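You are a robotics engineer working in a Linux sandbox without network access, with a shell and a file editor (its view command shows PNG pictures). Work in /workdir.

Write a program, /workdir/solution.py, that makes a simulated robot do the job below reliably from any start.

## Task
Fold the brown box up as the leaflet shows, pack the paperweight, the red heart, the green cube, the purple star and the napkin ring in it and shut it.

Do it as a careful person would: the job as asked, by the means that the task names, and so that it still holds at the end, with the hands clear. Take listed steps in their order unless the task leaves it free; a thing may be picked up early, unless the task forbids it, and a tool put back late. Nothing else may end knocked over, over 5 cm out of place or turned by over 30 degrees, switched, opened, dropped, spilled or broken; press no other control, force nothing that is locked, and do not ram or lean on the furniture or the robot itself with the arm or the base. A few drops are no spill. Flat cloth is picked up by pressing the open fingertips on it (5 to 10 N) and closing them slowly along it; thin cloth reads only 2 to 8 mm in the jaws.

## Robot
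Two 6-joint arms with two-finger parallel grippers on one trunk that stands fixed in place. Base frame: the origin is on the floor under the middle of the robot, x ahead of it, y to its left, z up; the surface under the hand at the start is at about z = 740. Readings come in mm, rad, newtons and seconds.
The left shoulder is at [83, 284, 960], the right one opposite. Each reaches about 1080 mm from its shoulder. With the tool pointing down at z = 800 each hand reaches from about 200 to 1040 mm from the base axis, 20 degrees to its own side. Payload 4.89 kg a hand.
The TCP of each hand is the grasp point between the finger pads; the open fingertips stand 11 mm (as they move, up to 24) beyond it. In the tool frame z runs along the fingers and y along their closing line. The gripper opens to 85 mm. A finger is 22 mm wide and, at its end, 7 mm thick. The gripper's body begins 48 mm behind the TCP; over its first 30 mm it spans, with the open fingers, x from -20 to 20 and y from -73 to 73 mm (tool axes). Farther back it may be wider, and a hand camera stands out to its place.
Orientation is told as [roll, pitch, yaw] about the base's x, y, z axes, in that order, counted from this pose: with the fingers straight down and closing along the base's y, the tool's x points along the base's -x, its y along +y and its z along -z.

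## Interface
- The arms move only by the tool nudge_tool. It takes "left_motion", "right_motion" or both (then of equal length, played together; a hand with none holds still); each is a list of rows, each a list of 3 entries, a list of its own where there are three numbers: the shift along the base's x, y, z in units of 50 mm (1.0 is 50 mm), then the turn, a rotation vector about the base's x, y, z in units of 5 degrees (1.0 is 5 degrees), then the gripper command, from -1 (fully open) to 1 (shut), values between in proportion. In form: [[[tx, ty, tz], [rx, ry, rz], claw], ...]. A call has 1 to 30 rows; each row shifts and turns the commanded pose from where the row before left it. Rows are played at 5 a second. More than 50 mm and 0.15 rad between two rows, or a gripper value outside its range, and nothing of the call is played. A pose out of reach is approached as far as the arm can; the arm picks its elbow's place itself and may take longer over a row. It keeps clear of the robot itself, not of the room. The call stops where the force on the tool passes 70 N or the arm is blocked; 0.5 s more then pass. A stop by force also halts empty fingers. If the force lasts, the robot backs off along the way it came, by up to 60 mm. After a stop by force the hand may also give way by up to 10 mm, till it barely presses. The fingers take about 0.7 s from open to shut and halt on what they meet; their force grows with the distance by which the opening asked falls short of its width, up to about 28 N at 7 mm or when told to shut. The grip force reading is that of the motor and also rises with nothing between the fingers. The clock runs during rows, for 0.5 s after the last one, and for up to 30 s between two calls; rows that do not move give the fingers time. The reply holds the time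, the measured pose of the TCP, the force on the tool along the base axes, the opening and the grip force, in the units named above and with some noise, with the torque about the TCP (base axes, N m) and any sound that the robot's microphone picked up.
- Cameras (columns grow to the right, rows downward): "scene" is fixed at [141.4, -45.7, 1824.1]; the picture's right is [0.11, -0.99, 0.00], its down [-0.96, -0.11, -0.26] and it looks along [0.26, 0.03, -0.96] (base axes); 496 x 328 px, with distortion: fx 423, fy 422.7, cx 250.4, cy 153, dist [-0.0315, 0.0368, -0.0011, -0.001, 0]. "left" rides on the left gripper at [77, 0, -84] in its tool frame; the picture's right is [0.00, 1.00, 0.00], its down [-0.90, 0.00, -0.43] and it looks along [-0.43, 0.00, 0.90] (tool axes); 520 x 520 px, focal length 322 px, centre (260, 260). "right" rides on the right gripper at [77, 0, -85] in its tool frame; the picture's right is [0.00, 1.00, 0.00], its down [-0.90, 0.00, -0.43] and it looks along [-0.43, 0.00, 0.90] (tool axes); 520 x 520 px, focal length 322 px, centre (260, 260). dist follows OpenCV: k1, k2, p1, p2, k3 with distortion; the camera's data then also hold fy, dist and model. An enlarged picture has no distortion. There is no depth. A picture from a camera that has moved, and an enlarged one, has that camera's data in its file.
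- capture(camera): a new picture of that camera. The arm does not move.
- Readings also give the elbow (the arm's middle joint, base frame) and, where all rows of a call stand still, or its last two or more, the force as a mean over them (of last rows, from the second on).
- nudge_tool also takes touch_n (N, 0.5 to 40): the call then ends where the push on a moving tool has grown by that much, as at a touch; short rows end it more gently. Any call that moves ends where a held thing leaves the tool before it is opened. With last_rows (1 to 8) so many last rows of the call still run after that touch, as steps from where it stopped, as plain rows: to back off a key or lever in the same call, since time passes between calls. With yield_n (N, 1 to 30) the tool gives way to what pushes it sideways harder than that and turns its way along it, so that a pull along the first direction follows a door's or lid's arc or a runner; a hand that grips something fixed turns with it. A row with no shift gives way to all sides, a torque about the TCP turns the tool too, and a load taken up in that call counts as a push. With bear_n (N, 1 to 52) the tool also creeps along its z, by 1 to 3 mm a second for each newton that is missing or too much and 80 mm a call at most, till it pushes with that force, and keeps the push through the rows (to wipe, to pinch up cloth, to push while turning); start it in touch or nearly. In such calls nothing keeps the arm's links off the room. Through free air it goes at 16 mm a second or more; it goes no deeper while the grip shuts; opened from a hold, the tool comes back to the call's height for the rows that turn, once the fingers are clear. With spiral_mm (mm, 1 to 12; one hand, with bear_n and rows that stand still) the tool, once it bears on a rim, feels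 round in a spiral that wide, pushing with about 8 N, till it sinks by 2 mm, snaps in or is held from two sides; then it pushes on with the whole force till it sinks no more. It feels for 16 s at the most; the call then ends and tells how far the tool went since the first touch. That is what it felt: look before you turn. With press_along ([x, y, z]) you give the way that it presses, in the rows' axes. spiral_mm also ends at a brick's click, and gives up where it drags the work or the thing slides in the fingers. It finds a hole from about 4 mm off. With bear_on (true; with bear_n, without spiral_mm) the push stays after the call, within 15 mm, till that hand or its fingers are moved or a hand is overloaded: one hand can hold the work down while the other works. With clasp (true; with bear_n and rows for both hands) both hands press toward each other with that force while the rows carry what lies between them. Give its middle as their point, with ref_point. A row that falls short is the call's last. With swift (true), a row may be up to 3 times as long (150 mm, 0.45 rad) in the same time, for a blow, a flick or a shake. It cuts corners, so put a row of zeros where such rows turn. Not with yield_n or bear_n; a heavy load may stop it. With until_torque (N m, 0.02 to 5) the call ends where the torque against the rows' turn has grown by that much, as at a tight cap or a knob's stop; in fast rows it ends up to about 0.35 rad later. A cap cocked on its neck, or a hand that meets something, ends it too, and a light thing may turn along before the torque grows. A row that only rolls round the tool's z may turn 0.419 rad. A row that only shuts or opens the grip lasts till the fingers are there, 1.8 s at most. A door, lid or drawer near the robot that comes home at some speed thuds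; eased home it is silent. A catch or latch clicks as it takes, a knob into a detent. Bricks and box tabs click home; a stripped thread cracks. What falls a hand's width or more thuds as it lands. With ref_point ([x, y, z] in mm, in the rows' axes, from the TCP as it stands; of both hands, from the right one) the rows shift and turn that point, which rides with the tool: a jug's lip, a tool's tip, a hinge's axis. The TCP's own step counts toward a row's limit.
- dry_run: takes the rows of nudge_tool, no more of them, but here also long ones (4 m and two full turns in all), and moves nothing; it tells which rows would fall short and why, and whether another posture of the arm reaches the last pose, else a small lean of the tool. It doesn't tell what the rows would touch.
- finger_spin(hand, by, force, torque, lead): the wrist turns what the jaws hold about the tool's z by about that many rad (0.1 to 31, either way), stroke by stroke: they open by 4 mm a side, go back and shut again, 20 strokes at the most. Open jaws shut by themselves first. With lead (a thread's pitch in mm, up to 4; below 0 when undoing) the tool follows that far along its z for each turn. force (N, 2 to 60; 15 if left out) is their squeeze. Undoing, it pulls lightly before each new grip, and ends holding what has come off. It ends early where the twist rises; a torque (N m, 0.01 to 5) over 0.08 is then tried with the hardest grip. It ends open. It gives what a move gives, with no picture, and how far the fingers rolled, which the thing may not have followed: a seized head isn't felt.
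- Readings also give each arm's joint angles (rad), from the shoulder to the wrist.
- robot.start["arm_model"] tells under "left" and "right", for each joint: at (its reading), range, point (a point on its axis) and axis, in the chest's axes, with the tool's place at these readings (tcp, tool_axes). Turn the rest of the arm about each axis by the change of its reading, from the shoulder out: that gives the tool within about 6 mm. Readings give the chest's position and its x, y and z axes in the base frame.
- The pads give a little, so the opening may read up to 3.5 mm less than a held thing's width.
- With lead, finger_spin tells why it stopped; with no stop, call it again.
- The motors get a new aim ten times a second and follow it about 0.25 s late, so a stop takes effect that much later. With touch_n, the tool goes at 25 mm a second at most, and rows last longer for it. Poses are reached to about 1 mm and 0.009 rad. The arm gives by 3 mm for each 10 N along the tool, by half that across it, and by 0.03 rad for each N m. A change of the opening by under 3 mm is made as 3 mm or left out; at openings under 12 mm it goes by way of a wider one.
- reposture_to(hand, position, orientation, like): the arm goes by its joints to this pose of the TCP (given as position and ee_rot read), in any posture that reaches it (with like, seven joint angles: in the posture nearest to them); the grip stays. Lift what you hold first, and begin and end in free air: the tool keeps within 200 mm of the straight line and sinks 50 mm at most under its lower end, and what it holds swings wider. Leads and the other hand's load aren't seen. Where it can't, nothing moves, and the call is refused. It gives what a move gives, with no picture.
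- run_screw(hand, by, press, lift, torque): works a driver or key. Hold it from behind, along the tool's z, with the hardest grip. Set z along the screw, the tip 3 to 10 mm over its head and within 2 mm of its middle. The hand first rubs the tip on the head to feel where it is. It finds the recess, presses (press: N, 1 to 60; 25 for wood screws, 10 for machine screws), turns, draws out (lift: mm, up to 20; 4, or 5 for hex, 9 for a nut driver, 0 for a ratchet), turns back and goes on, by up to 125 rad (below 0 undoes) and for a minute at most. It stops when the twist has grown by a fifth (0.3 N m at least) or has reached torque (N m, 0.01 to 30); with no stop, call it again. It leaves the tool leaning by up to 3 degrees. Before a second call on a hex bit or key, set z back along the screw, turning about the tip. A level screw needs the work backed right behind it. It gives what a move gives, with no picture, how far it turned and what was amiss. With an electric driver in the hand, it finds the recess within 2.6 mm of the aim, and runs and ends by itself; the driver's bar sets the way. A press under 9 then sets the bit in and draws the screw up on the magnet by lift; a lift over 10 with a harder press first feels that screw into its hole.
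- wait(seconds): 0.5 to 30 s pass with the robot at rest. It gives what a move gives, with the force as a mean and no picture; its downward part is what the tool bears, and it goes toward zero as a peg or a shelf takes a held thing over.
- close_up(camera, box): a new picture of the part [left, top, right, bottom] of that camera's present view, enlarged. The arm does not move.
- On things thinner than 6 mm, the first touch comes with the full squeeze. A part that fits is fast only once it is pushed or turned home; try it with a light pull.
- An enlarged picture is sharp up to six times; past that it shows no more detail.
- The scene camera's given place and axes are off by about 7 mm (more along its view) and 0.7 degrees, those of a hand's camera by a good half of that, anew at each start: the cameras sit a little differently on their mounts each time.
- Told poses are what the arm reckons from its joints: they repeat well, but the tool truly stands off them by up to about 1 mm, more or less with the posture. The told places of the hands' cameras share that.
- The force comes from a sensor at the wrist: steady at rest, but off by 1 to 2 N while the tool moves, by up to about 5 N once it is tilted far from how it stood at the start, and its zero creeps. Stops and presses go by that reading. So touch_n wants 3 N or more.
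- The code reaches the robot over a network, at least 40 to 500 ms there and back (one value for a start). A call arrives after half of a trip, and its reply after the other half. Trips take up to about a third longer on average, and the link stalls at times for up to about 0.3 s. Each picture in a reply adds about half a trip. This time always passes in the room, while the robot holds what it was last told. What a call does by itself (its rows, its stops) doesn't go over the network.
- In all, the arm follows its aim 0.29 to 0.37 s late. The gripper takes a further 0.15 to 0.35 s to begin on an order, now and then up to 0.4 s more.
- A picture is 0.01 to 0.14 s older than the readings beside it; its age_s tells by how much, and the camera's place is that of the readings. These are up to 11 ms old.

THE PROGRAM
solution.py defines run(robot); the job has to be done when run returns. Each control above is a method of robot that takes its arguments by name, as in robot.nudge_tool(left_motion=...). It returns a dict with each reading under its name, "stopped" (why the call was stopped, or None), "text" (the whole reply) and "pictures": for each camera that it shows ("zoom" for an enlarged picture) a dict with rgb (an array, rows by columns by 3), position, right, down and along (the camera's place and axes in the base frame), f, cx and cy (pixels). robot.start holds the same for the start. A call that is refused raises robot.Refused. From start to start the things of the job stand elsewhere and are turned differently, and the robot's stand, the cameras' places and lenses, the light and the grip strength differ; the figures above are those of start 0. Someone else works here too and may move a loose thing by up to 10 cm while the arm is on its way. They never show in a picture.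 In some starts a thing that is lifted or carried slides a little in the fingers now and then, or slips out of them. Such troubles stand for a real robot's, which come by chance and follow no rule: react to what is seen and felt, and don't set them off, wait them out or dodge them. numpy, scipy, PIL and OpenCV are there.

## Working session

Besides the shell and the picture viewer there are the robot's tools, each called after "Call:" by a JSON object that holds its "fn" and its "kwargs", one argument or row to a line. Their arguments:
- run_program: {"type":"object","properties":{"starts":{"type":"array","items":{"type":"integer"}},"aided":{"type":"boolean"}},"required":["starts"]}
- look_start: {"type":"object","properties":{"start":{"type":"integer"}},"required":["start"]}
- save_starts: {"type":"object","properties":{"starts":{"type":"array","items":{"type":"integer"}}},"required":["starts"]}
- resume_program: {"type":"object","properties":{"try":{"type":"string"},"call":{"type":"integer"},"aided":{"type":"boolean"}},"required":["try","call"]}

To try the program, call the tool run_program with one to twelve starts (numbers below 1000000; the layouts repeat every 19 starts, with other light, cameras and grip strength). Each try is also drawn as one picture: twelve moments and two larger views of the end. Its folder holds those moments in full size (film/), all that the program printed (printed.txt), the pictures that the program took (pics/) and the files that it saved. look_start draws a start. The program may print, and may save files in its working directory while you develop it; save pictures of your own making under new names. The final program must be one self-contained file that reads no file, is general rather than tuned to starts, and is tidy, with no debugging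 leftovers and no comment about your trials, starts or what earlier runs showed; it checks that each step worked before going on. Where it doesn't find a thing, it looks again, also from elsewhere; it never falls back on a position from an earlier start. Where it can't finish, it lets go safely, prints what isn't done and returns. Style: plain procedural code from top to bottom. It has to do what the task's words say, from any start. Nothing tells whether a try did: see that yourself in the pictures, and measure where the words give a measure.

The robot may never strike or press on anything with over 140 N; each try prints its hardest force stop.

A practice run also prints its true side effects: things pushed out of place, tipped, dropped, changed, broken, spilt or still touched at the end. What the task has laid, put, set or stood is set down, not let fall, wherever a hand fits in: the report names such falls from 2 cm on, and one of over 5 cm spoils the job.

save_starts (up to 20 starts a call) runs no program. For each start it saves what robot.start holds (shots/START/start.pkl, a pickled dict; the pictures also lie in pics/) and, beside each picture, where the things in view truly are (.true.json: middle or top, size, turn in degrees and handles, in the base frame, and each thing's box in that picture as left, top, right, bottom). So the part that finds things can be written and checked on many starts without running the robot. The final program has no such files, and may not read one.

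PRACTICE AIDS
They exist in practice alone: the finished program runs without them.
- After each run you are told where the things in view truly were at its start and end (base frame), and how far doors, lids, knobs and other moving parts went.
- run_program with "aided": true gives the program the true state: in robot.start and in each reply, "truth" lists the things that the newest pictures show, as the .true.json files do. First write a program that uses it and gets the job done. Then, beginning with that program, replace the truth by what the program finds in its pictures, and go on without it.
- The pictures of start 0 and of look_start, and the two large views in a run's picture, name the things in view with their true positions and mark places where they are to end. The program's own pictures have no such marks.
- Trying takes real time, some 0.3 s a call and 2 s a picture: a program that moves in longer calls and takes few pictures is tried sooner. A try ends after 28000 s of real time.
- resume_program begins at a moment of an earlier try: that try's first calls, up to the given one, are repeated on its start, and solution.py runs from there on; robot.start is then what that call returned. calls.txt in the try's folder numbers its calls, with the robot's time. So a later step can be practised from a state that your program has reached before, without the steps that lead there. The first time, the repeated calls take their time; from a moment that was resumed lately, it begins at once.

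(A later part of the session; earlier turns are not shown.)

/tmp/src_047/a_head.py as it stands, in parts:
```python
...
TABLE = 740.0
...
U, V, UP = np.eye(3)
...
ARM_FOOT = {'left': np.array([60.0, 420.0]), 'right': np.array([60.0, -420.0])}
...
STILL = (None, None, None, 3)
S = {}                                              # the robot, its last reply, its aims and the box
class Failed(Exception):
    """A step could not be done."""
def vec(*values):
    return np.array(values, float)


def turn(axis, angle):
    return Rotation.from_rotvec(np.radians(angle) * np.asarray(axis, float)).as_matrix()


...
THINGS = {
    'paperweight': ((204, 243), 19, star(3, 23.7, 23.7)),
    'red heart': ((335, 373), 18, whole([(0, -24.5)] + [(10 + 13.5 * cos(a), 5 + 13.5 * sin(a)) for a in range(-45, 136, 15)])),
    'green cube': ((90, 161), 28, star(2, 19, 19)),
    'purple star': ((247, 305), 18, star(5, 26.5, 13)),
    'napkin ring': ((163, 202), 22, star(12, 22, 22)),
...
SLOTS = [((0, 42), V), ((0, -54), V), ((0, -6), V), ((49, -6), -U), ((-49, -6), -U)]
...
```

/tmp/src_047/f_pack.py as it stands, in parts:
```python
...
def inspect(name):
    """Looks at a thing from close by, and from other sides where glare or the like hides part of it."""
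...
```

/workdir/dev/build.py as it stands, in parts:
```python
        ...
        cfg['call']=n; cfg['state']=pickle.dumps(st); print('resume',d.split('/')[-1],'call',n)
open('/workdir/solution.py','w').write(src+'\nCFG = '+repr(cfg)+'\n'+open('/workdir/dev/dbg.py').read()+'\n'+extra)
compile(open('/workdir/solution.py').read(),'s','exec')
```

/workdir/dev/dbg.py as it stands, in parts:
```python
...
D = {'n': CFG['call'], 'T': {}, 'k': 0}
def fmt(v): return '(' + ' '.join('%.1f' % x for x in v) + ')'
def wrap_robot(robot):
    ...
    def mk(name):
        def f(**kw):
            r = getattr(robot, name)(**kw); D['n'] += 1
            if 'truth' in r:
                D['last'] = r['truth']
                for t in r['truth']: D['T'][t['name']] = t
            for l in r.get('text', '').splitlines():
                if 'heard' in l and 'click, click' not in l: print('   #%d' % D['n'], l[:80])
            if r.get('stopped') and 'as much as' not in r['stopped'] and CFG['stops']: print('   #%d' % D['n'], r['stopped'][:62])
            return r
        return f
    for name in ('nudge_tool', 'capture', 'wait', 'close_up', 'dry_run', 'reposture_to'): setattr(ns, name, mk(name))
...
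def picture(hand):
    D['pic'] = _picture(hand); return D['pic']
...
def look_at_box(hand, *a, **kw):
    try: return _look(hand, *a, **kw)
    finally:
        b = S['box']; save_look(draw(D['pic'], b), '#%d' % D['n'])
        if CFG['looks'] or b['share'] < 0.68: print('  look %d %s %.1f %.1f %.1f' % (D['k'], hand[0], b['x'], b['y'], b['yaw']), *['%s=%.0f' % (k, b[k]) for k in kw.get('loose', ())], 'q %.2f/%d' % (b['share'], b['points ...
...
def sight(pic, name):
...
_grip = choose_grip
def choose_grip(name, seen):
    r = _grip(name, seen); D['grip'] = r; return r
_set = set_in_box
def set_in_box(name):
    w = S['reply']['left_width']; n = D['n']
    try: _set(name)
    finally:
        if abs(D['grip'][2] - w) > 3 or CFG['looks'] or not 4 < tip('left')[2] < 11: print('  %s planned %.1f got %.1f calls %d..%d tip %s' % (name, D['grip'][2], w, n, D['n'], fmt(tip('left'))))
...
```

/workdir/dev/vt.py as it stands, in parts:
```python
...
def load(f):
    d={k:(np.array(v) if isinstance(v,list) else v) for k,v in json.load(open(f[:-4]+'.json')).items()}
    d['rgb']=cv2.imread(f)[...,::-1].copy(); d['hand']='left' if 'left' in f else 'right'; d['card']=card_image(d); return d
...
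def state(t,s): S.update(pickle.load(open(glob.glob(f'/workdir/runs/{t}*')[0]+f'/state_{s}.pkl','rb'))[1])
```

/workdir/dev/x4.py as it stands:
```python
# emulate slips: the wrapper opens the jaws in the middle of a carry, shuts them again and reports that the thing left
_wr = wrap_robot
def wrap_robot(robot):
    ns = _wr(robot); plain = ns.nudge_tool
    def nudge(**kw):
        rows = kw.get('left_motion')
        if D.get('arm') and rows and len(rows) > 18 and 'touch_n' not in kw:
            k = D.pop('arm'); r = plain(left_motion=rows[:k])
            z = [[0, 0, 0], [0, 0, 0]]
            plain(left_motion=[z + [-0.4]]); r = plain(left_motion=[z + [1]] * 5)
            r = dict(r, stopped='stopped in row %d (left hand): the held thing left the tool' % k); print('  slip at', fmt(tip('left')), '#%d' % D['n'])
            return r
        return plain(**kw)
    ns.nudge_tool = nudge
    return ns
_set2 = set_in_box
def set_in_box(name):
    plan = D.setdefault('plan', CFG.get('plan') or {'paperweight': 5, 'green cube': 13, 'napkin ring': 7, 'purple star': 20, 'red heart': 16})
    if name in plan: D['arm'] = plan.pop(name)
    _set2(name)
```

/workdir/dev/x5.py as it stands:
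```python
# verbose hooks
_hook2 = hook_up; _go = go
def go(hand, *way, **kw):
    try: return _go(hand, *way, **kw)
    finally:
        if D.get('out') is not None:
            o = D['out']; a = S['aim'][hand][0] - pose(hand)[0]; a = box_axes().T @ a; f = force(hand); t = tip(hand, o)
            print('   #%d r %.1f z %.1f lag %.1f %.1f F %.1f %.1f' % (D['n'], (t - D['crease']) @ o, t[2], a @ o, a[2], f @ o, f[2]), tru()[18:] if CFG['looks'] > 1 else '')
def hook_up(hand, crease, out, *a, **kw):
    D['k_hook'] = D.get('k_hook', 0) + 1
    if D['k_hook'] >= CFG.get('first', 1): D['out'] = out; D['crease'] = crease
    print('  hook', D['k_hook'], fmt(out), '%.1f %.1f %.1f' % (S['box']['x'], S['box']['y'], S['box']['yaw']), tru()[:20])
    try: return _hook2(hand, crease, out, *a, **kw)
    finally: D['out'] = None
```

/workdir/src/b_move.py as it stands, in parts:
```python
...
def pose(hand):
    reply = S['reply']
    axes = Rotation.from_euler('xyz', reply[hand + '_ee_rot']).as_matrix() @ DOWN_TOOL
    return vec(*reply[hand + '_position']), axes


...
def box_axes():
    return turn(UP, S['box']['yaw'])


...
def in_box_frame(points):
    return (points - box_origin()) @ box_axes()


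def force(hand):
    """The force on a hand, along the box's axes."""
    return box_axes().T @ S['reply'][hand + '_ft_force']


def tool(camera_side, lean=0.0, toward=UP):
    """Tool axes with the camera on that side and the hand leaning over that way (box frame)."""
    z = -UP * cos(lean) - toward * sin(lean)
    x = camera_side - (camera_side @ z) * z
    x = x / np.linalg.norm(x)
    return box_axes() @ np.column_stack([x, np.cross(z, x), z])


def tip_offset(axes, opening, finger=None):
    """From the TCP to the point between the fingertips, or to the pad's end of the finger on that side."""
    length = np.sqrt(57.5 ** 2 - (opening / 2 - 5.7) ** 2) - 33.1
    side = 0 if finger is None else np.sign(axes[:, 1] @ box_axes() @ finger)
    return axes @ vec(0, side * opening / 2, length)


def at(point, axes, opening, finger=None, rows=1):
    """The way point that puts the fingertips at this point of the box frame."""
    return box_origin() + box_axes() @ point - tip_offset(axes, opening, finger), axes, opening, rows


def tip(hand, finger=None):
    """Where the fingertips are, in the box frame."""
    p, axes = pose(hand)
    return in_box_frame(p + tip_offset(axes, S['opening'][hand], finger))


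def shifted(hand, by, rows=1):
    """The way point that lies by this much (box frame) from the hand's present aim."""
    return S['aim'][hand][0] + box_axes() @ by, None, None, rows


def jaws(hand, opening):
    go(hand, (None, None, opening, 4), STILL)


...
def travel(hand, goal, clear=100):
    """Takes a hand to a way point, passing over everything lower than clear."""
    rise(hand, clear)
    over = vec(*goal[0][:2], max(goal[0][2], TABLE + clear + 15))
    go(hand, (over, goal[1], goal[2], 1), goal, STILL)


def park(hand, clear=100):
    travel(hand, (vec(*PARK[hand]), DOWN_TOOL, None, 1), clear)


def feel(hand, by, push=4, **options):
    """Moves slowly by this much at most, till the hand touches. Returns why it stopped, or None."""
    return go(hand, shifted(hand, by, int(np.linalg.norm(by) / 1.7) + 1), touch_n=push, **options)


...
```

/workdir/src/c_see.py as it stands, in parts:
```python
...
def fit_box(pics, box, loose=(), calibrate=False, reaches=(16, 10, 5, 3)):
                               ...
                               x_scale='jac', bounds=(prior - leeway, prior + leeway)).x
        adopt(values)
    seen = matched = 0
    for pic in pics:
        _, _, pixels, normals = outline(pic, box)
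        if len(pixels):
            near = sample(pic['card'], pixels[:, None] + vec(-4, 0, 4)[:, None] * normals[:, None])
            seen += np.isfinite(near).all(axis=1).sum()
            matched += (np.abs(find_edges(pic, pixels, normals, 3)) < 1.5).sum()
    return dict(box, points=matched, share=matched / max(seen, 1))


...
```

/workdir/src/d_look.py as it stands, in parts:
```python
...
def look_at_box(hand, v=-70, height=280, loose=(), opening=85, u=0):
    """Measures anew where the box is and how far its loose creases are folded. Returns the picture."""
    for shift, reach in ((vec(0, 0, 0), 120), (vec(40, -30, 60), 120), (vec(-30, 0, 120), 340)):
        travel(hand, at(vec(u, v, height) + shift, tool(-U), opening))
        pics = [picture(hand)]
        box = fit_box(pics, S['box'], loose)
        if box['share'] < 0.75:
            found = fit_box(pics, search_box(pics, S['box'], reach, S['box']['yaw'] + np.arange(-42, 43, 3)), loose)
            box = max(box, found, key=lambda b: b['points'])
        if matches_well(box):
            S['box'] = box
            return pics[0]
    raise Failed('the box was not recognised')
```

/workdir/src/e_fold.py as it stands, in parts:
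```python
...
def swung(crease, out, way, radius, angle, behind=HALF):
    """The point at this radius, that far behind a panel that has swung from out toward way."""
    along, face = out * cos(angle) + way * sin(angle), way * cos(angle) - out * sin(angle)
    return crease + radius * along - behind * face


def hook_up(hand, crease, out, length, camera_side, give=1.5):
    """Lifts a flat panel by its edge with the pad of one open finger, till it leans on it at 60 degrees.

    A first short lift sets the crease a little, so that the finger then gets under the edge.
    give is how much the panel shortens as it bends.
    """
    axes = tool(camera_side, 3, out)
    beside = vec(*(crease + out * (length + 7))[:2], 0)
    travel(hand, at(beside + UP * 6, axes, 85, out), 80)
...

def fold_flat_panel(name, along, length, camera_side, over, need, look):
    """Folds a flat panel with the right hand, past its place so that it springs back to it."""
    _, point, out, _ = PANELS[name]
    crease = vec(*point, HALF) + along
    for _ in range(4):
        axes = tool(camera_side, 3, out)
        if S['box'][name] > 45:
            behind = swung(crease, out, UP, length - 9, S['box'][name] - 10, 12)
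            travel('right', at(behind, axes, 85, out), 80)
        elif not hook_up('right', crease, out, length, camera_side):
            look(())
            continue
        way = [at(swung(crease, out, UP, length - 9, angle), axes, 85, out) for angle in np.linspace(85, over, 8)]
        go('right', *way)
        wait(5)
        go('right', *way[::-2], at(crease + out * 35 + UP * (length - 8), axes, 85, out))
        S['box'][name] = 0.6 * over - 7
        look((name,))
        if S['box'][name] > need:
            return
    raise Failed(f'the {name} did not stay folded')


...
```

```bash
cd /workdir; python3 dev/build.py : looks=0 stops=0 only=top,inner x=x4.py
```

```text
(no output)
```

Call:
{"fn": "run_program", "kwargs": {
  "starts": [13,16,12],
  "aided": true
}}

```text
start 13: the program ran to its end; ended at 1081 s after 440 calls; force stops 0; side effects: order star was dropped, not set down; purple star was let fall 7 cm into its place; picture: runs/053_start13/film.png
truly, at the start (base frame, mm): brown box middle [550.0, -73.0, 741.0], turned -154.0 degrees; paperweight middle [550.0, 355.0, 757.0], turned 106.0 degrees; brown box inside top [551.0, -74.0, 743.0], turned -154.0 degrees; red heart middle [530.0, 270.0, 757.0], turned 117.0 degrees; green cube middle [466.0, 331.0, 762.0], turned 128.0 degrees; purple star middle [443.0, 244.0, 757.0], turned 139.0 degrees; napkin ring middle [381.0, 306.0, 759.0], turned 150.0 degrees; brown box left side middle [652.0, -23.0, 741.0], turned to 0.0 degrees (shut 90.0, open 0.0); brown box left back ear middle [703.0, -129.0, 741.0], turned to 0.0 degrees (shut 90.0, open 0.0); brown box back wall middle [601.0, -179.0, 741.0], turned to -0.0 degrees (shut 90.0, open 0.0); brown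 box left front ear middle [600.0, 82.0, 741.0], turned to -0.0 degrees (shut 90.0, open 0.0); small carrying board middle [476.0, 294.0, 744.0], turned 106.0 degrees; brown box front wall middle [498.0, 34.0, 741.0], turned to -0.0 degrees (shut 90.0, open 0.0); box leaflet middle [911.0, -7.0, 873.0], turned -103.0 degrees; brown box left lid wing middle [745.0, -239.0, 741.0], turned to 0.0 degrees (shut 90.0, open 0.0); brown box right side middle [448.0, -122.0, 741.0], turned to 0.0 degrees (shut 90.0, open 0.0)
truly, at the end (base frame, mm): brown box middle [448.0, -255.0, 741.0], turned 179.0 degrees; brown box inside top [448.0, -257.0, 743.0], turned 179.0 degrees; small carrying board middle [476.0, 294.0, 744.0], turned 106.0 degrees; brown box back wall middle [446.0, -348.0, 768.0], turned to 87.7 degrees (shut 90.0, open 0.0)
truly, parts that move: brown box left side turns from 90 (shut) to 0 (open) degrees: 0 at the start, 0 to 146.8 on the way, 89.5 at the end; brown box left back ear turns from 90 (shut) to 0 (open) degrees: 0 at the start, -27.9 to 157 on the way, 89.5 at the end; brown box back wall turns from 90 (shut) to 0 (open) degrees: -0 at the start, -0.1 to 90.5 on the way, 87.7 at the end; brown box left front ear turns from 90 (shut) to 0 (open) degrees: -0 at the start, -27.9 to 157 on the way, 89.6 at the end; brown box front wall turns from 90 (shut) to 0 (open) degrees: -0 at the start, -0 to 91.8 on the way, 89.5 at the end; brown box left lid wing turns from 90 (shut) to 0 (open) degrees: 0 at the start, 0 to 154.4 on the way, 90.3 at the end; brown box right side turns from 90 (shut) to 0 (open) degrees: 0 at the start, 0 to 143.3 on the way, 89.5 at the end; brown box wall top turns from 90 (shut) to 0 (open) degrees: -0 at the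 start, -0 to 92.6 on the way, 86.7 at the end
== survey #0 
== fold_sides #17 x=549 y=-72 yaw=26 
  hook True #24..51 (-102.4 -35.1 39.9) (-3.9 1.3 -2.0)
== fold_ears #94 x=445 y=-262 yaw=0 far side=85 near side=83 
  look 9 l 444.0 -260.5 -0.0 q 0.66/100 | true 446 -261 0 t0 
== raise_front_wall #130 
== roll_inner_wall #149 front=49 
== lock_inner_wall #163 
== fold_back_wall #188 true 447 -259 0 t0 IW=88 WT=91
== fold_wings_and_f #201 floor=35 
== set_tray_down #263 far wing=90 near wing=89 flap=60 
== pack_things #274 back=31 
  slip at (92.1 617.6 7.4) #288
  paperweight planned 41.5 got 43.2 calls 285..288 tip (91.9 617.4 49.4)
  slip at (68.6 526.8 7.9) #319
  red heart planned 42.2 got 44.4 calls 316..319 tip (27.4 178.5 79.0)
  slip at (7.6 590.0 9.2) #350
  green cube planned 27.8 got 27.9 calls 347..350 tip (4.1 351.7 80.0)
  slip at (-11.6 507.3 7.8) #381
  purple star planned 45.3 got 46.5 calls 378..381 tip (43.9 30.2 77.0)
  slip at (-76.5 564.2 7.4) #397
  napkin ring planned 43.9 got 44.7 calls 394..397 tip (-76.9 564.3 80.1)
== shut_lid #417 
  lid fit 88/92/90:276,0.74 true 448 -255 -1 t0 
== end #440 t=1081

start 16: the program ran to its end; ended at 1207 s after 522 calls; force stops 0; side effects: none; picture: runs/053_start16/film.png
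truly, at the start (base frame, mm): brown box middle [422.0, -279.0, 741.0], turned -165.0 degrees; paperweight middle [552.0, 273.0, 757.0], turned -165.0 degrees; brown box inside top [422.0, -281.0, 743.0], turned -165.0 degrees; red heart middle [636.0, 250.0, 757.0], turned -154.0 degrees; green cube middle [574.0, 188.0, 762.0], turned -143.0 degrees; purple star middle [660.0, 163.0, 757.0], turned -132.0 degrees; napkin ring middle [596.0, 103.0, 759.0], turned -121.0 degrees; teal t-shirt middle [707.0, 468.0, 786.0], its own corners (two of the hem, then the upper outer ends) [[712.0, 496.0, 786.0], [614.0, 458.0, 741.0], [690.0, 494.0, 741.0], [780.0, 349.0, 741.0]], the middle of its top edge [695.0, 439.0, 747.0], 12% lying open; small carrying board middle [611.0, 198.0, 744.0], turned -165.0 degrees; box leaflet middle [735.0, -203.0, 873.0], turned -81.0 degrees; brown box left side middle [531.0, -249.0, 741.0], turned to -0.0 degrees (shut 90.0, open 0.0); brown box left back ear middle [562.0, -362.0, 741.0], turned to 0.0 degrees (shut 90.0, open 0.0); brown box left front ear middle [500.0, -136.0, 741.0], turned to -0.0 degrees (shut 90.0, open 0.0); brown box back wall middle [453.0, -393.0, 741.0], turned to -0.0 degrees (shut 90.0, open 0.0); brown box front wall middle [391.0, -165.0, 741.0], turned to -0.0 degrees (shut 90.0, open 0.0); brown box left lid wing middle [583.0, -478.0, 741.0], turned to 0.0 degrees (shut 90.0, open 0.0)
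truly, at the end (base frame, mm): brown box middle [455.0, -251.0, 741.0], turned -177.0 degrees; small carrying board middle [611.0, 198.0, 744.0], turned -165.0 degrees; brown box right back ear middle [403.0, -343.0, 768.0], turned to 89.4 degrees (shut 90.0, open 0.0); brown box back wall middle [460.0, -344.0, 768.0], turned to 87.2 degrees (shut 90.0, open 0.0)
truly, parts that move: brown box left side turns from 90 (shut) to 0 (open) degrees: -0 at the start, -0 to 146.8 on the way, 89.1 at the end; brown box left back ear turns from 90 (shut) to 0 (open) degrees: 0 at the start, -27.9 to 156.8 on the way, 89.4 at the end; brown box left front ear turns from 90 (shut) to 0 (open) degrees: -0 at the start, -27.9 to 157 on the way, 89.6 at the end; brown box back wall turns from 90 (shut) to 0 (open) degrees: -0 at the start, -0.2 to 90.6 on the way, 87.2 at the end; brown box front wall turns from 90 (shut) to 0 (open) degrees: -0 at the start, -0.1 to 93.1 on the way, 89.5 at the end; brown box left lid wing turns from 90 (shut) to 0 (open) degrees: 0 at the start, 0 to 157 on the way, 89.7 at the end; brown box right lid wing turns from 90 (shut) to 0 (open) degrees: 0 at the start, 0 to 153.3 on the way, 89.3 at the end; brown box lid flap turns from 90 (shut) to 0 (open) degrees: 0 at the start, 0 to 105.5 on the way, 90.9 at the end
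== survey #0 
== fold_sides #17 x=420 y=-277 yaw=16 
== fold_ears #82 x=446 y=-261 yaw=2 far side=86 near side=84 
== raise_front_wall #118 
  hook False #120..172 (-0.8 210.0 81.8) (0.6 -0.1 -0.2)
== roll_inner_wall #194 front=49 
== lock_inner_wall #207 
== fold_back_wall #227 true 453 -260 2 t0 IW=89 WT=91
== fold_wings_and_f #240 floor=34 
== set_tray_down #299 far wing=92 near wing=90 flap=61 
== pack_things #310 back=32 
  slip at (126.1 526.8 8.1) #324
  paperweight planned 41.4 got 43.3 calls 321..324 tip (126.1 526.7 49.0)
  slip at (211.2 491.1 8.0) #355
  red heart planned 41.9 got 44.1 calls 352..355 tip (211.2 491.1 72.9)
  slip at (143.6 439.8 9.7) #386
  green cube planned 27.8 got 28.1 calls 383..386 tip (140.5 430.4 79.9)
  slip at (227.0 407.1 8.4) #417
  purple star planned 45.4 got 46.8 calls 414..417 tip (61.0 23.4 77.9)
  slip at (161.9 353.4 7.9) #433
  napkin ring planned 43.0 got 44.9 calls 430..433 tip (162.2 353.2 80.4)
== shut_lid #453 
  lid fit 88/86/90:338,0.72 true 454 -254 3 t0 
  lid fit 88/86/90:334,0.71 true 454 -253 3 t0 
  lid fit 88/86/90:347,0.72 true 455 -251 3 t0 
line 1054, in shut_lid < line 1203, in run <run_path>.Failed: the lid did not stay shut
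#520 {'left': ('(-5.4 449.8 348.5)', '(0.3 0.8 0.4)'), 'right': ('(-53.2 -348.5 348.4)', '(0.3 -0.3 -0.1)')}

start 12: the program ran to its end; ended at 1039 s after 447 calls; force stops 0; side effects: order star was dropped, not set down; purple star was let fall 8 cm into its place; picture: runs/053_start12/film.png
truly, at the start (base frame, mm): brown box middle [326.0, -185.0, 741.0], turned 177.0 degrees; paperweight middle [403.0, 153.0, 757.0], turned -124.0 degrees; brown box inside top [326.0, -187.0, 743.0], turned 177.0 degrees; red heart middle [481.0, 192.0, 757.0], turned -113.0 degrees; green cube middle [476.0, 104.0, 762.0], turned -102.0 degrees; purple star middle [558.0, 142.0, 757.0], turned -91.0 degrees; napkin ring middle [549.0, 55.0, 759.0], turned -80.0 degrees; teal t-shirt middle [657.0, 418.0, 786.0], its own corners (two of the hem, then the upper outer ends) [[662.0, 446.0, 786.0], [564.0, 408.0, 741.0], [640.0, 444.0, 741.0], [730.0, 299.0, 741.0]], the middle of its top edge [645.0, 389.0, 747.0], 12% lying open; small carrying board middle [497.0, 135.0, 744.0], turned -124.0 degrees; brown box left side middle [439.0, -191.0, 741.0], turned to -0.0 degrees (shut 90.0, open 0.0); brown box left front ear middle [445.0, -73.0, 741.0], turned to -0.0 degrees (shut 90.0, open 0.0); box leaflet middle [827.0, -176.0, 873.0], turned -92.0 degrees; brown box left back ear middle [434.0, -308.0, 741.0], turned to 0.0 degrees (shut 90.0, open 0.0); brown box front wall middle [332.0, -67.0, 741.0], turned to -0.0 degrees (shut 90.0, open 0.0); brown box wall top middle [334.0, -37.0, 741.0], turned to -0.0 degrees (shut 90.0, open 0.0); brown box inner wall middle [335.0, -8.0, 741.0], turned to -0.0 degrees (shut 90.0, open 0.0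)
truly, at the end (base frame, mm): brown box middle [453.0, -254.0, 741.0], turned -178.0 degrees; small carrying board middle [497.0, 135.0, 744.0], turned -124.0 degrees; brown box back wall middle [456.0, -347.0, 768.0], turned to 87.9 degrees (shut 90.0, open 0.0); brown box right back ear middle [399.0, -344.0, 768.0], turned to 90.7 degrees (shut 90.0, open 0.0); teal t-shirt middle [657.0, 418.0, 786.0], its own corners (two of the hem, then the upper outer ends) [[662.0, 446.0, 786.0], [564.0, 408.0, 741.0], [640.0, 444.0, 741.0], [730.0, 299.0, 741.0]], the middle of its top edge [645.0, 389.0, 747.0], 12% lying open
truly, parts that move: brown box left side turns from 90 (shut) to 0 (open) degrees: -0 at the start, -0 to 146.3 on the way, 89.5 at the end; brown box left front ear turns from 90 (shut) to 0 (open) degrees: -0 at the start, -27.8 to 157.2 on the way, 89.6 at the end; brown box left back ear turns from 90 (shut) to 0 (open) degrees: 0 at the start, -27.7 to 158.5 on the way, 91.1 at the end; brown box front wall turns from 90 (shut) to 0 (open) degrees: -0 at the start, -0.1 to 92.8 on the way, 89.5 at the end; brown box wall top turns from 90 (shut) to 0 (open) degrees: -0 at the start, -0 to 91.4 on the way, 85.6 at the end; brown box inner wall turns from 90 (shut) to 0 (open) degrees: -0 at the start, -0 to 123.5 on the way, 93.6 at the end; brown box lid flap turns from 90 (shut) to 0 (open) degrees: 0 at the start, 0 to 107.2 on the way, 86.5 at the end; brown box left lid wing turns from 90 (shut) to 0 (open) degrees: 0 at the start, 0 to 156.4 on the way, 91.4 at the end
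== survey #0 
== fold_sides #17 x=325 y=-185 yaw=-3 
  look 1 r 325.3 -185.5 -2.6 q 0.65/117 | true 326 -186 -3 t0 
  look 2 r 324.9 -186.3 -3.1 far side=85 q 0.64/114 | true 326 -186 -3 t0 
  look 3 r 325.8 -186.0 -3.3 far side=85 q 0.66/141 | true 327 -186 -3 t0 
== fold_ears #81 x=450 y=-261 yaw=1 far side=86 near side=84 
== raise_front_wall #117 
  hook True #119..146 (-0.6 136.7 81.8) (0.0 1.1 -1.0)
== roll_inner_wall #151 front=50 
== lock_inner_wall #165 
== fold_back_wall #190 true 452 -260 1 t0 IW=89 WT=90
== fold_wings_and_f #203 floor=34 
== set_tray_down #268 far wing=93 near wing=91 flap=60 
== pack_things #279 back=34 
  slip at (-38.4 412.4 7.5) #295
  paperweight planned 42.0 got 42.5 calls 292..295 tip (-39.0 412.5 49.0)
  slip at (45.8 448.1 8.1) #326
  red heart planned 42.3 got 44.0 calls 323..326 tip (16.2 125.1 79.2)
  slip at (32.5 362.4 9.3) #357
  green cube planned 27.0 got 27.9 calls 354..357 tip (18.5 204.0 79.5)
  slip at (113.9 399.7 7.3) #388
  purple star planned 45.6 got 46.9 calls 385..388 tip (53.2 23.3 77.7)
  slip at (104.9 310.8 8.0) #404
  napkin ring planned 43.9 got 44.9 calls 401..404 tip (104.5 310.9 79.3)
== shut_lid #424 
  lid fit 88/92/90:330,0.79 true 453 -254 2 t0 
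== end #447 t=1039
```

```bash
cd /workdir; python3 - <<'E'
import cv2,glob,numpy as np
d='runs/053_start16'
fs=sorted(glob.glob(d+'/look_*.png'))
ims=[cv2.imread(f) for f in (fs[-8],fs[-7],fs[-6])]
cv2.imwrite('view/a.png',np.hstack([i[:420] for i in ims]))
E
```

```text
(no output)
```

View /workdir/view/a.png

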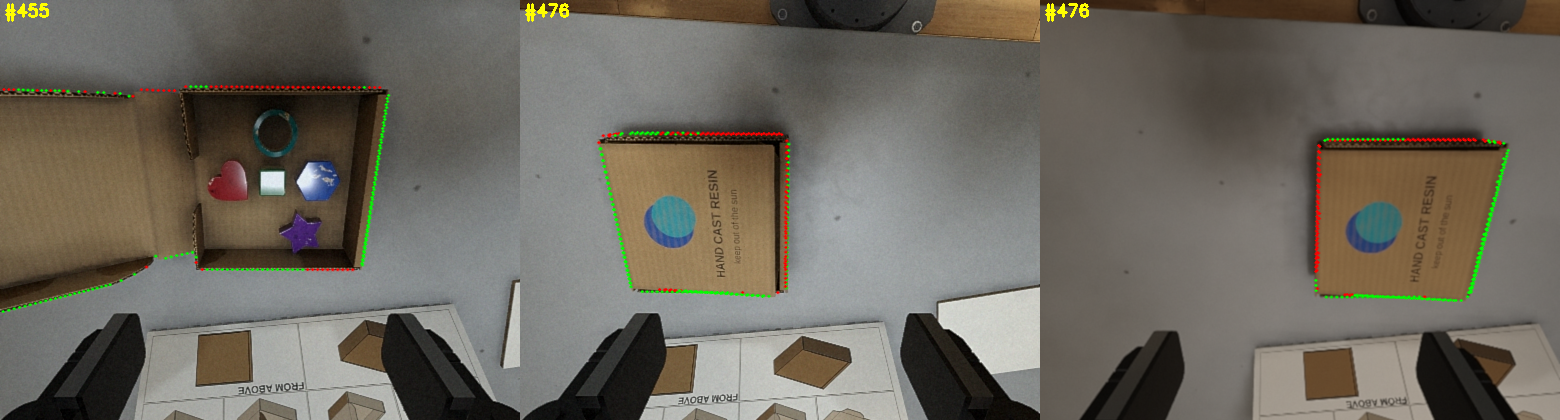

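```bash
cd /workdir; python3 dev/build.py raise_front_wall 053_start16:raise_front_wall looks=0 stops=0 only=wing x=x5.py
```

```text
resume 053_start16 call 118
```

Call:
{"fn": "resume_program", "kwargs": {
  "try": "053_start16",
  "call": 118,
  "aided": true
}}

```text
start 16: the program ran to its end; ended at 330 s after 18 calls; force stops 0; side effects: box is still touched; picture: runs/054_start16/film.png
truly, at the start (base frame, mm): brown box middle [422.0, -279.0, 741.0], turned -165.0 degrees; paperweight middle [552.0, 273.0, 757.0], turned -165.0 degrees; brown box inside top [422.0, -281.0, 743.0], turned -165.0 degrees; red heart middle [636.0, 250.0, 757.0], turned -154.0 degrees; green cube middle [574.0, 188.0, 762.0], turned -143.0 degrees; purple star middle [660.0, 163.0, 757.0], turned -132.0 degrees; napkin ring middle [596.0, 103.0, 759.0], turned -121.0 degrees; teal t-shirt middle [707.0, 468.0, 786.0], its own corners (two of the hem, then the upper outer ends) [[712.0, 496.0, 786.0], [614.0, 458.0, 741.0], [690.0, 494.0, 741.0], [780.0, 349.0, 741.0]], the middle of its top edge [695.0, 439.0, 747.0], 12% lying open; small carrying board middle [611.0, 198.0, 744.0], turned -165.0 degrees; box leaflet middle [735.0, -203.0, 873.0], turned -81.0 degrees; brown box left side middle [531.0, -249.0, 741.0], turned to -0.0 degrees (shut 90.0, open 0.0); brown box left back ear middle [562.0, -362.0, 741.0], turned to 0.0 degrees (shut 90.0, open 0.0); brown box left front ear middle [500.0, -136.0, 741.0], turned to -0.0 degrees (shut 90.0, open 0.0); brown box back wall middle [453.0, -393.0, 741.0], turned to -0.0 degrees (shut 90.0, open 0.0); brown box front wall middle [391.0, -165.0, 741.0], turned to -0.0 degrees (shut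 90.0, open 0.0); brown box left lid wing middle [583.0, -478.0, 741.0], turned to 0.0 degrees (shut 90.0, open 0.0)
truly, at the end (base frame, mm): brown box middle [450.0, -263.0, 741.0], turned -178.0 degrees; paperweight middle [552.0, 273.0, 757.0], turned -165.0 degrees; brown box inside top [450.0, -264.0, 743.0], turned -178.0 degrees; red heart middle [636.0, 250.0, 757.0], turned -154.0 degrees; green cube middle [574.0, 188.0, 762.0], turned -143.0 degrees; purple star middle [660.0, 163.0, 757.0], turned -132.0 degrees; napkin ring middle [596.0, 103.0, 759.0], turned -121.0 degrees; brown box right back ear middle [390.0, -351.0, 773.0], turned to 93.8 degrees (shut 90.0, open 0.0); brown box back wall middle [453.0, -381.0, 742.0], turned to 0.3 degrees (shut 90.0, open 0.0); brown box left back ear middle [515.0, -348.0, 773.0], turned to 91.6 degrees (shut 90.0, open 0.0); brown box right side middle [358.0, -265.0, 768.0], turned to 78.9 degrees (shut 90.0, open 0.0); brown box left side middle [541.0, -260.0, 768.0], turned to 80.1 degrees (shut 90.0, open 0.0); brown box right front ear middle [385.0, -179.0, 773.0], turned to 94.5 degrees (shut 90.0, open 0.0); brown box left front ear middle [510.0, -174.0, 773.0], turned to 91.9 degrees (shut 90.0, open 0.0); brown box front wall middle [447.0, -149.0, 757.0], turned to 35.9 degrees (shut 90.0, open 0.0); brown box lid middle [456.0, -494.0, 742.0], turned to -0.3 degrees (shut 90.0, open 0.0)
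truly, parts that move: brown box left side turns from 90 (shut) to 0 (open) degrees: -0 at the start, -0 to 146.8 on the way, 80.1 at the end; brown box left back ear turns from 90 (shut) to 0 (open) degrees: 0 at the start, -27.9 to 156.8 on the way, 91.6 at the end; brown box left front ear turns from 90 (shut) to 0 (open) degrees: -0 at the start, -27.9 to 157 on the way, 91.9 at the end; brown box back wall turns from 90 (shut) to 0 (open) degrees: -0 at the start, -0 to 0.3 on the way, 0.3 at the end; brown box front wall turns from 90 (shut) to 0 (open) degrees: -0 at the start, -0 to 68 on the way, 35.9 at the end; brown box left lid wing turns from 90 (shut) to 0 (open) degrees: 0 at the start, 0 to 0 on the way, 0 at the end; brown box right lid wing turns from 90 (shut) to 0 (open) degrees: 0 at the start, 0 to 0.1 on the way, 0.1 at the end; brown box lid flap turns from 90 (shut) to 0 (open) degrees: 0 at the start, 0 to 0 on the way, 0 at the end
== raise_front_wall #118 
  hook 1 (0.0 1.0 0.0) 447.9 -260.2 2.2 true 449 -261 2 t0 
   #121 r 118.8 z 5.3 lag 0.2 0.8 F 0.2 0.2 
   #122 r 119.3 z 0.6 lag 0.0 0.0 F -0.1 -0.4 
   #123 r 118.2 z 1.0 lag 0.8 0.4 F 0.2 -0.3 
   #124 r 109.0 z 1.0 lag -1.0 0.5 F 3.9 -0.2 
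   #125 r 108.0 z 0.8 lag -3.9 1.1 F 15.1 0.7 
   #126 r 92.4 z 46.8 lag -1.6 0.3 F 7.5 2.7 
   #127 r 118.0 z 46.3 lag 1.0 0.3 F -0.4 0.2 
   #128 r 118.4 z 1.3 lag 0.6 0.1 F 0.4 -0.1 
   #129 r 107.9 z 0.8 lag 0.1 0.7 F 3.7 0.4 
   #130 r 107.7 z 0.6 lag -2.6 1.1 F 9.9 0.4 
   #131 r 47.7 z 83.0 lag 0.2 -0.2 F 2.2 1.1 
  look 2 l 448.3 -260.1 1.9 front=49 q 0.68/115 | true 450 -263 2 t0 
== end #136 t=330
```

```bash
cd /workdir; python3 - <<'E'
def sub(path, old, new, count=1):
    s=open(path).read()
    assert s.count(old)==1, (path, old, s.count(old))
    open(path,'w').write(s.replace(old,new))
s=open('src/e_fold.py').read()
i=s.index('def hook_up('); j=s.index('def fold_flat_panel(')
s=s[:i]+'''def push_on_edge(hand, out, push):
    """Moves the finger in against a panel's edge till it pushes this hard. Returns how far it went."""
    start, free = tip(hand, out), force(hand)
    go(hand, shifted(hand, -out * 11, 3), STILL, touch_n=28)
    for _ in range(5):
        missing = push - (force(hand) - free) @ out
        if missing < 0:
            break
        go(hand, shifted(hand, -out * np.clip((missing + 1) / 2.2, 1, 4)), STILL)
    return (start - tip(hand, out)) @ out


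def hook_up(hand, crease, out, length, camera_side, give=1.5):
    """Lifts a flat panel by its edge with the pad of one open finger, till it leans on it at 60 degrees.

    A first short lift sets the crease a little, so that the finger then gets under the edge.
    give is how much the panel shortens as it bends.
    """
    axes = tool(camera_side, 3, out)
    beside = vec(*(crease + out * (length + 7))[:2], 0)
    travel(hand, at(beside + UP * 6, axes, 85, out), 80)
    free = force(hand)
    feel(hand, -UP * 10, 3)
    if tip(hand, out)[2] > 2.2:
        return False
    # The arm's give lifts a finger that pulls toward the arm's foot, and wedges one that pushes away from it.
    reach = pose(hand)[0][:2] - ARM_FOOT[hand]
    pull = (box_axes() @ out)[:2] @ reach / np.linalg.norm(reach)
    height = np.clip(tip(hand, out)[2], -0.3, 0.6) + np.interp(pull, (-0.5, 0.4), (0.3, -1.5))
    for first, last, push in ((0, 24, 14), (7, 60, 9)) * 3:
        go(hand, at(beside + UP * height, axes, 85, out, 2))
        went = push_on_edge(hand, out, push)
        if went < 3:                                # wedged on the table
            height += 0.8
        elif went > 20:                             # slid over the edge
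            height = max(height - 0.9, -2)
        start = swung(0, out, UP, length, first, 0) - UP * 1.5
        go(hand, *[shifted(hand, swung(0, out, UP, length - give * min(1, (angle - first) / 15), angle, 0) - start)
                   for angle in np.linspace(first, last, 8)[1:]], STILL)
        if first and (force(hand) - free) @ out > 1:
            return True
        go(hand, at(beside + UP * tip(hand, out)[2], axes, 85, out))
    return False


'''+s[j:]
open('src/e_fold.py','w').write(s)
sub('src/c_see.py','''normals, 3)) < 1.5).sum()''','''normals, 3)) < 2).sum()''')
sub('src/d_look.py','''if box['share'] < 0.75:''','''if box['share'] < 0.8:''')
E
sed -n '/^def room/,$p' src/f_pack.py | head -5; python3 - <<'E'
import pickle,glob,numpy as np
for d in sorted(glob.glob('/workdir/runs/04[78]_*'))+sorted(glob.glob('/workdir/runs/053_*')):
    try: n,st=pickle.load(open(d+'/state_shut_lid.pkl','rb'))
    except Exception: continue
    P=np.vstack(list(st['packed'].values()))
    print(d[-11:], 'u %.0f..%.0f v %.0f..%.0f'%(P[:,0].min(),P[:,0].max(),P[:,1].min(),P[:,1].max()), {k[-4:]:tuple(np.round(v.mean(0)[:2]).astype(int).tolist()) for k,v in st['packed'].items()})
E
```

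```text
def room(middle, closing, width, obstacles):
    """How far the two fingers, at this opening, stay from the nearest of these (point, radius) pairs."""
    fingers = [middle + sign * closing * (width / 2 + 5) for sign in (-1, 1)]
    return min([np.inf] + [np.linalg.norm((finger - point)[:2]) - radius - 12 for finger in fingers for point, radius in obstacles])

047_start20 u -70..69 v -75..64 {'ight': (-1, 42), 'eart': (2, -52), 'cube': (-1, -3), 'star': (46, -1), 'ring': (-48, -4)}
047_start21 u -71..69 v -77..66 {'ight': (-1, 44), 'eart': (4, -54), 'cube': (0, -5), 'star': (45, -3), 'ring': (-49, -5)}
047_start22 u -72..67 v -72..67 {'ight': (-1, 45), 'eart': (-4, -53), 'cube': (-2, -5), 'star': (44, -2), 'ring': (-51, -6)}
047_start24 u -71..69 v -72..67 {'ight': (0, 44), 'eart': (1, -49), 'cube': (-2, -5), 'star': (46, -10), 'ring': (-49, -5)}
047_start27 u -72..66 v -73..67 {'ight': (-1, 45), 'eart': (1, -54), 'cube': (-3, -7), 'star': (45, -4), 'ring': (-51, -7)}
047_start30 u -70..70 v -76..67 {'ight': (-1, 45), 'eart': (-2, -53), 'cube': (-1, -4), 'star': (46, -9), 'ring': (-49, -6)}
048_start14 u -71..71 v -70..65 {'ight': (1, 43), 'eart': (-1, -51), 'cube': (0, -3), 'star': (47, -10), 'ring': (-49, -5)}
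053_start12 u -72..73 v -77..66 {'ight': (-2, 44), 'eart': (-4, -54), 'cube': (-2, -11), 'star': (50, 20), 'ring': (-51, -5)}
053_start13 u -71..73 v -74..65 {'ight': (-2, 43), 'eart': (0, -55), 'cube': (-2, -11), 'star': (49, 27), 'ring': (-49, -4)}
053_start16 u -70..81 v -75..65 {'ight': (-1, 43), 'eart': (1, -52), 'cube': (-3, -6), 'star': (58, 28), 'ring': (-49, -4)}
```

```bash
cd /workdir; python3 - <<'E'
s=open('src/f_pack.py').read()
i=s.index('def room(')
s=s[:i]+'''def obstacles_to(name):
    """The other things as rows of u, v and radius: the packed ones point by point."""
    loose = [(*in_box_frame(place)[:2], 27) for other, place in S['places'].items() if other not in (name, *S['packed'])]
    return np.array(loose + [(u, v, 0) for points in S['packed'].values() for u, v, _ in points]).reshape(-1, 3)


def gap(point, obstacles):
    return np.min(np.linalg.norm(obstacles[:, :2] - point[:2], axis=1) - obstacles[:, 2], initial=np.inf)


def depth_in_box(point):
    return 87 - np.abs(point[:2]).max()


def room(middle, closing, opening, obstacles):
    """How far the fingers stay from the obstacles and, where they flare out, from the box's walls."""
    side = np.sign(depth_in_box(middle))
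    return min(min(gap(middle + way * (opening / 2 + 5), obstacles) - 12,
                   side * depth_in_box(middle + way * (opening / 2 + 22)) - 14) for way in (closing, -closing))


def choose_grip(name, seen, play):
    """The narrowest grip on a thing that leaves the fingers this play: its middle, camera side and width."""
    middle = in_box_frame(seen['middle'])
    points = in_box_frame(seen['points']) - middle
    obstacles = obstacles_to(name)
    grips = []
    for angle in range(60, 240, 2):
        side = turn(UP, angle) @ U
        closing = np.cross(UP, side)
        between = (points @ closing)[np.abs(points @ side) <= 11]
        centre, width = middle + closing * (between.max() + between.min()) / 2, np.ptp(between)
        cost = width + abs(angle - 150) / 50 - 3 * min(room(centre, closing, width + play, obstacles), 0)
        grips.append((cost, centre, side, width))
    return min(grips, key=lambda grip: grip[0])[1:]


def holding():
    return S['opening']['left'] == 0 and S['reply']['left_width'] > 15


def pick_up(name, seen, must_see):
    """Grips a thing low down, unless a last look shows that it has moved. Tells whether it is in the jaws."""
    boxed = depth_in_box(in_box_frame(seen['middle'])) > 0
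    play = 11 if boxed else 20 if seen['share'] > 0.65 else 32
    centre, side, width = choose_grip(name, seen, play)
    axes, opening = tool(side), width + play
    height = 70 if depth_in_box(centre) > -100 else 50
    travel('left', at(centre + UP * height, axes, opening), height)
    again = sight(picture('left'), name)
    if again and again['share'] > 0.55:
        S['places'][name] = again['middle']
        if np.linalg.norm(again['middle'] - seen['middle']) > 6:
            return False
    elif must_see:
        return False
    if not go('left', at(centre + UP * 13, axes, opening, rows=8), touch_n=5):
        feel('left', -UP * 16)
    if tip('left')[2] > 14:
        return False
    growth = np.linalg.norm(tip_offset(axes, width) - tip_offset(axes, opening))
    go('left', shifted('left', UP * (growth + 2), 2), STILL)
    go('left', (None, None, width - 12, 6), (None, None, 0, 2), STILL)
    if not holding():
        jaws('left', opening)
    return holding()


def choose_slot(name, width):
    """The first slot that has room for the thing and the fingers, or else the one with the most."""
    obstacles = obstacles_to(name)
    radius = np.linalg.norm(THINGS[name][2], axis=1).mean()

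    def spare(slot):
        middle, closing = vec(*slot[0], 0), np.cross(UP, slot[1])
        return min(0, room(middle, closing, width + 10, obstacles), gap(middle, obstacles) - radius)

    return max(SLOTS, key=spare)


def set_in_box(name):
    """Carries the held thing over the front wall, lowers it till it rests and lets go, unless it slips out."""
    width = S['reply']['left_width']
    place, side = choose_slot(name, width)

    def over_slot(height, rows):
        return at(vec(*place, height), tool(side), width)[0], tool(side), None, rows

    for _ in range(5):
        lift = max(80 - tip('left')[2], 10)
        stop = go('left', shifted('left', UP * 10, 3), shifted('left', UP * lift, 4), over_slot(80, 14), STILL, carrying=True)
        if not stop and holding():
            go('left', over_slot(14, 14), touch_n=4, carrying=True)
            stop = holding() and feel('left', -UP * 22, carrying=True)
        S['places'][name] = vec(*pose('left')[0][:2], TABLE)
        if not holding():
            return False
        if stop and 'left the tool' not in stop:
            if tip('left')[2] < 34:
                jaws('left', min(width + 10, 85))
                return True
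            look_at_box('left', 20, 200, opening=0)
    raise Failed(f'the {name} could not be lowered into the box')


def pack(name):
    """Packs a thing clear of where wings and flap go. One that slipped into the box is set down anew."""
    set_down = False
    for attempt in range(10):
        seen = inspect(name)
        points = in_box_frame(seen['points'])
        clear = np.abs(points[:, 0]).max() < 79 and points[:, 1].max() < 76
        if depth_in_box(points.mean(axis=0)) > 10 and (set_down and clear or attempt > 5):
            S['packed'][name] = points[::20]
            return
        if pick_up(name, seen, must_see=attempt % 2 == 0):
            set_down = set_in_box(name)
            look_at_box('left', 20, 240)
    raise Failed(f'the {name} could not be packed')


def pack_things():
    park('right', 220)
    for name in THINGS:
        pack(name)
'''
open('src/f_pack.py','w').write(s)
s=open('dev/dbg.py').read()
s=s.replace('''def choose_grip(name, seen):
    r = _grip(name, seen); D['grip'] = r; return r''','''def choose_grip(name, seen, play):
    r = _grip(name, seen, play); D['grip'] = r
    if depth_in_box(r[0]) > -60: print('  grip', name, fmt(r[0][:2]), 'side', fmt(r[1][:2]), 'w %.0f room %.0f #%d' % (r[2], room(r[0], np.cross(UP, r[1]), r[2] + play, obstacles_to(name)), D['n']))
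    return r''').replace("    try: _set(name)","    try: return _set(name)")
open('dev/dbg.py','w').write(s)
s=open('dev/x4.py').read()
s=s.replace("    _set2(name)\n","    return _set2(name)\n").replace("len(rows) > 18 and 'touch_n' not in kw:","len(rows) > 18 and 'touch_n' not in kw:").replace("k = D.pop('arm'); r = plain(left_motion=rows[:k])","k = D.pop('arm'); k = k if k > 0 else len(rows) + k; r = plain(left_motion=rows[:k]); print('  slip at', fmt(in_box_frame(vec(*r['left_position']))), '#%d' % D['n'])").replace("; print('  slip at', fmt(tip('left')), '#%d' % D['n'])\n            return r","\n            return r")
s=s.replace("{'paperweight': 5, 'green cube': 13, 'napkin ring': 7, 'purple star': 20, 'red heart': 16}","{'paperweight': -4, 'green cube': -5, 'napkin ring': -4, 'purple star': -4, 'red heart': -7}")
open('dev/x4.py','w').write(s)
E
python3 - <<'E'
exec(open('/workdir/dev/vt.py').read())
state('047_start20','shut_lid')
P=dict(S['packed']); S['packed']={}; S['places']={}
for (n,pts),w in zip(P.items(),(43,44,28,47,45)):
    sl=choose_slot(n,w); ob=obstacles_to(n)
    print(n,sl,[round(min(room(vec(*s[0],0),np.cross(UP,s[1]),w+10,ob),gap(vec(*s[0],0),ob)-np.linalg.norm(THINGS[n][2],axis=1).mean())) for s in SLOTS])
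    S['packed'][n]=pts
E
python3 dev/build.py pack_things:shut_lid 053_start16:pack_things looks=0 stops=0 only=lid x=x4.py
```

```text
paperweight ((0, 42), array([0., 1., 0.])) [24, 19, 24, 18, 18, 4, 4, 4, 4, 10, 0, 10, 0]
red heart ((0, -54), array([0., 1., 0.])) [-20, 19, 3, 18, 17, -20, 4, -19, 4, 9, -1, 9, -1]
green cube ((0, -6), array([0., 1., 0.])) [-17, -15, 6, 18, 19, -18, -14, -16, -12, 13, 7, 17, 7]
purple star ((49, -6), array([-1., -0., -0.])) [-18, -16, -18, 16, 15, -18, -14, -17, -13, 8, -2, 8, -2]
napkin ring ((-49, -6), array([-1., -0., -0.])) [-20, -18, -20, -20, 13, -21, -17, -19, -15, 8, -2, -18, -20]
resume 053_start16 call 310
```

Call:
{"fn": "resume_program", "kwargs": {
  "try": "053_start16",
  "call": 310,
  "aided": true
}}

```text
start 16: the program ran to its end; ended at 1119 s after 200 calls; force stops 0; side effects: order cube was dropped, not set down; order ring was dropped, not set down; paperweight was let fall 4 cm into its place; green cube was let fall 7 cm into its place; purple star was let fall 4 cm into its place; napkin ring was let fall 7 cm into its place; picture: runs/055_start16/film.png
truly, at the start (base frame, mm): brown box middle [422.0, -279.0, 741.0], turned -165.0 degrees; paperweight middle [552.0, 273.0, 757.0], turned -165.0 degrees; brown box inside top [422.0, -281.0, 743.0], turned -165.0 degrees; red heart middle [636.0, 250.0, 757.0], turned -154.0 degrees; green cube middle [574.0, 188.0, 762.0], turned -143.0 degrees; purple star middle [660.0, 163.0, 757.0], turned -132.0 degrees; napkin ring middle [596.0, 103.0, 759.0], turned -121.0 degrees; teal t-shirt middle [707.0, 468.0, 786.0], its own corners (two of the hem, then the upper outer ends) [[712.0, 496.0, 786.0], [614.0, 458.0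, 741.0], [690.0, 494.0, 741.0], [780.0, 349.0, 741.0]], the middle of its top edge [695.0, 439.0, 747.0], 12% lying open; small carrying board middle [611.0, 198.0, 744.0], turned -165.0 degrees; box leaflet middle [735.0, -203.0, 873.0], turned -81.0 degrees; brown box left side middle [531.0, -249.0, 741.0], turned to -0.0 degrees (shut 90.0, open 0.0); brown box left back ear middle [562.0, -362.0, 741.0], turned to 0.0 degrees (shut 90.0, open 0.0); brown box left front ear middle [500.0, -136.0, 741.0], turned to -0.0 degrees (shut 90.0, open 0.0); brown box back wall middle [453.0, -393.0, 741.0], turned to -0.0 degrees (shut 90.0, open 0.0); brown box front wall middle [391.0, -165.0, 741.0], turned to -0.0 degrees (shut 90.0, open 0.0); brown box left lid wing middle [583.0, -478.0, 741.0], turned to 0.0 degrees (shut 90.0, open 0.0)
truly, at the end (base frame, mm): brown box middle [456.0, -246.0, 741.0], turned -176.0 degrees; small carrying board middle [611.0, 198.0, 744.0], turned -165.0 degrees; brown box right back ear middle [405.0, -337.0, 768.0], turned to 91.7 degrees (shut 90.0, open 0.0); brown box back wall middle [462.0, -338.0, 768.0], turned to 87.9 degrees (shut 90.0, open 0.0)
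truly, parts that move: brown box left side turns from 90 (shut) to 0 (open) degrees: -0 at the start, -0 to 89.5 on the way, 89.5 at the end; brown box left back ear turns from 90 (shut) to 0 (open) degrees: 0 at the start, 0 to 91.7 on the way, 90.1 at the end; brown box left front ear turns from 90 (shut) to 0 (open) degrees: -0 at the start, -0 to 108.1 on the way, 89.6 at the end; brown box back wall turns from 90 (shut) to 0 (open) degrees: -0 at the start, -0.2 to 90.6 on the way, 87.9 at the end; brown box front wall turns from 90 (shut) to 0 (open) degrees: -0 at the start, -0.1 to 93.1 on the way, 89.5 at the end; brown box left lid wing turns from 90 (shut) to 0 (open) degrees: 0 at the start, 0 to 157 on the way, 91.7 at the end; brown box right back ear turns from 90 (shut) to 0 (open) degrees: 93.9 at the start, 91.7 to 93.9 on the way, 91.7 at the end; brown box right side turns from 90 (shut) to 0 (open) degrees: 78.9 at the start, 78.9 to 89.5 on the way, 89.5 at the end
== pack_things #310 back=32 
  slip at (8.6 76.2 102.0) #322
  paperweight planned 41.4 got 43.7 calls 321..324 tip (8.7 76.4 78.1)
  grip paperweight (7.6 39.3) side (-0.6 0.8) w 41 room 7 #329
  slip at (56.2 91.6 102.5) #353
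  red heart planned 41.9 got 43.7 calls 352..355 tip (56.6 91.8 78.4)
  slip at (20.7 57.9 104.2) #386
  green cube planned 28.0 got 28.1 calls 385..388 tip (20.9 57.9 80.0)
  grip green cube (53.3 52.1) side (-0.7 0.7) w 38 room -13 #393
  grip green cube (54.1 54.7) side (-0.7 0.7) w 37 room -14 #399
  grip green cube (53.2 57.1) side (-0.7 0.7) w 37 room -15 #405
  grip green cube (53.6 58.0) side (-0.6 0.8) w 37 room -16 #411
  grip green cube (54.9 58.9) side (-0.7 0.7) w 37 room -17 #417
  slip at (15.7 22.4 101.0) #432
  purple star planned 45.4 got 46.8 calls 431..434 tip (15.6 22.6 76.7)
  grip purple star (45.3 -38.4) side (-0.8 -0.6) w 47 room -5 #441
  purple star planned 47.3 got 46.4 calls 447..451 tip (0.5 -5.9 32.2)
  slip at (57.3 18.4 101.2) #465
  napkin ring planned 43.7 got 43.7 calls 464..467 tip (57.3 18.6 77.2)
  grip napkin ring (54.6 -9.9) side (-1.0 0.3) w 44 room 3 #472
== shut_lid #487 
  lid fit 88/92/90:288,0.77 true 456 -246 4 t0 
== end #510 t=1119
```

```bash
cd /workdir; ls runs/055_start16/look_* | wc -l; python3 - <<'E'
import cv2,glob,numpy as np
d='runs/055_start16'
fs=sorted(glob.glob(d+'/look_*.png'))
ims=[cv2.resize(cv2.imread(f)[50:350,110:450],(340,300)) for f in fs[:12]]
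while len(ims)%4: ims.append(ims[0]*0)
cv2.imwrite('view/a.png',np.vstack([np.hstack(ims[i:i+4]) for i in range(0,len(ims),4)]))
E
```

```text
12
```

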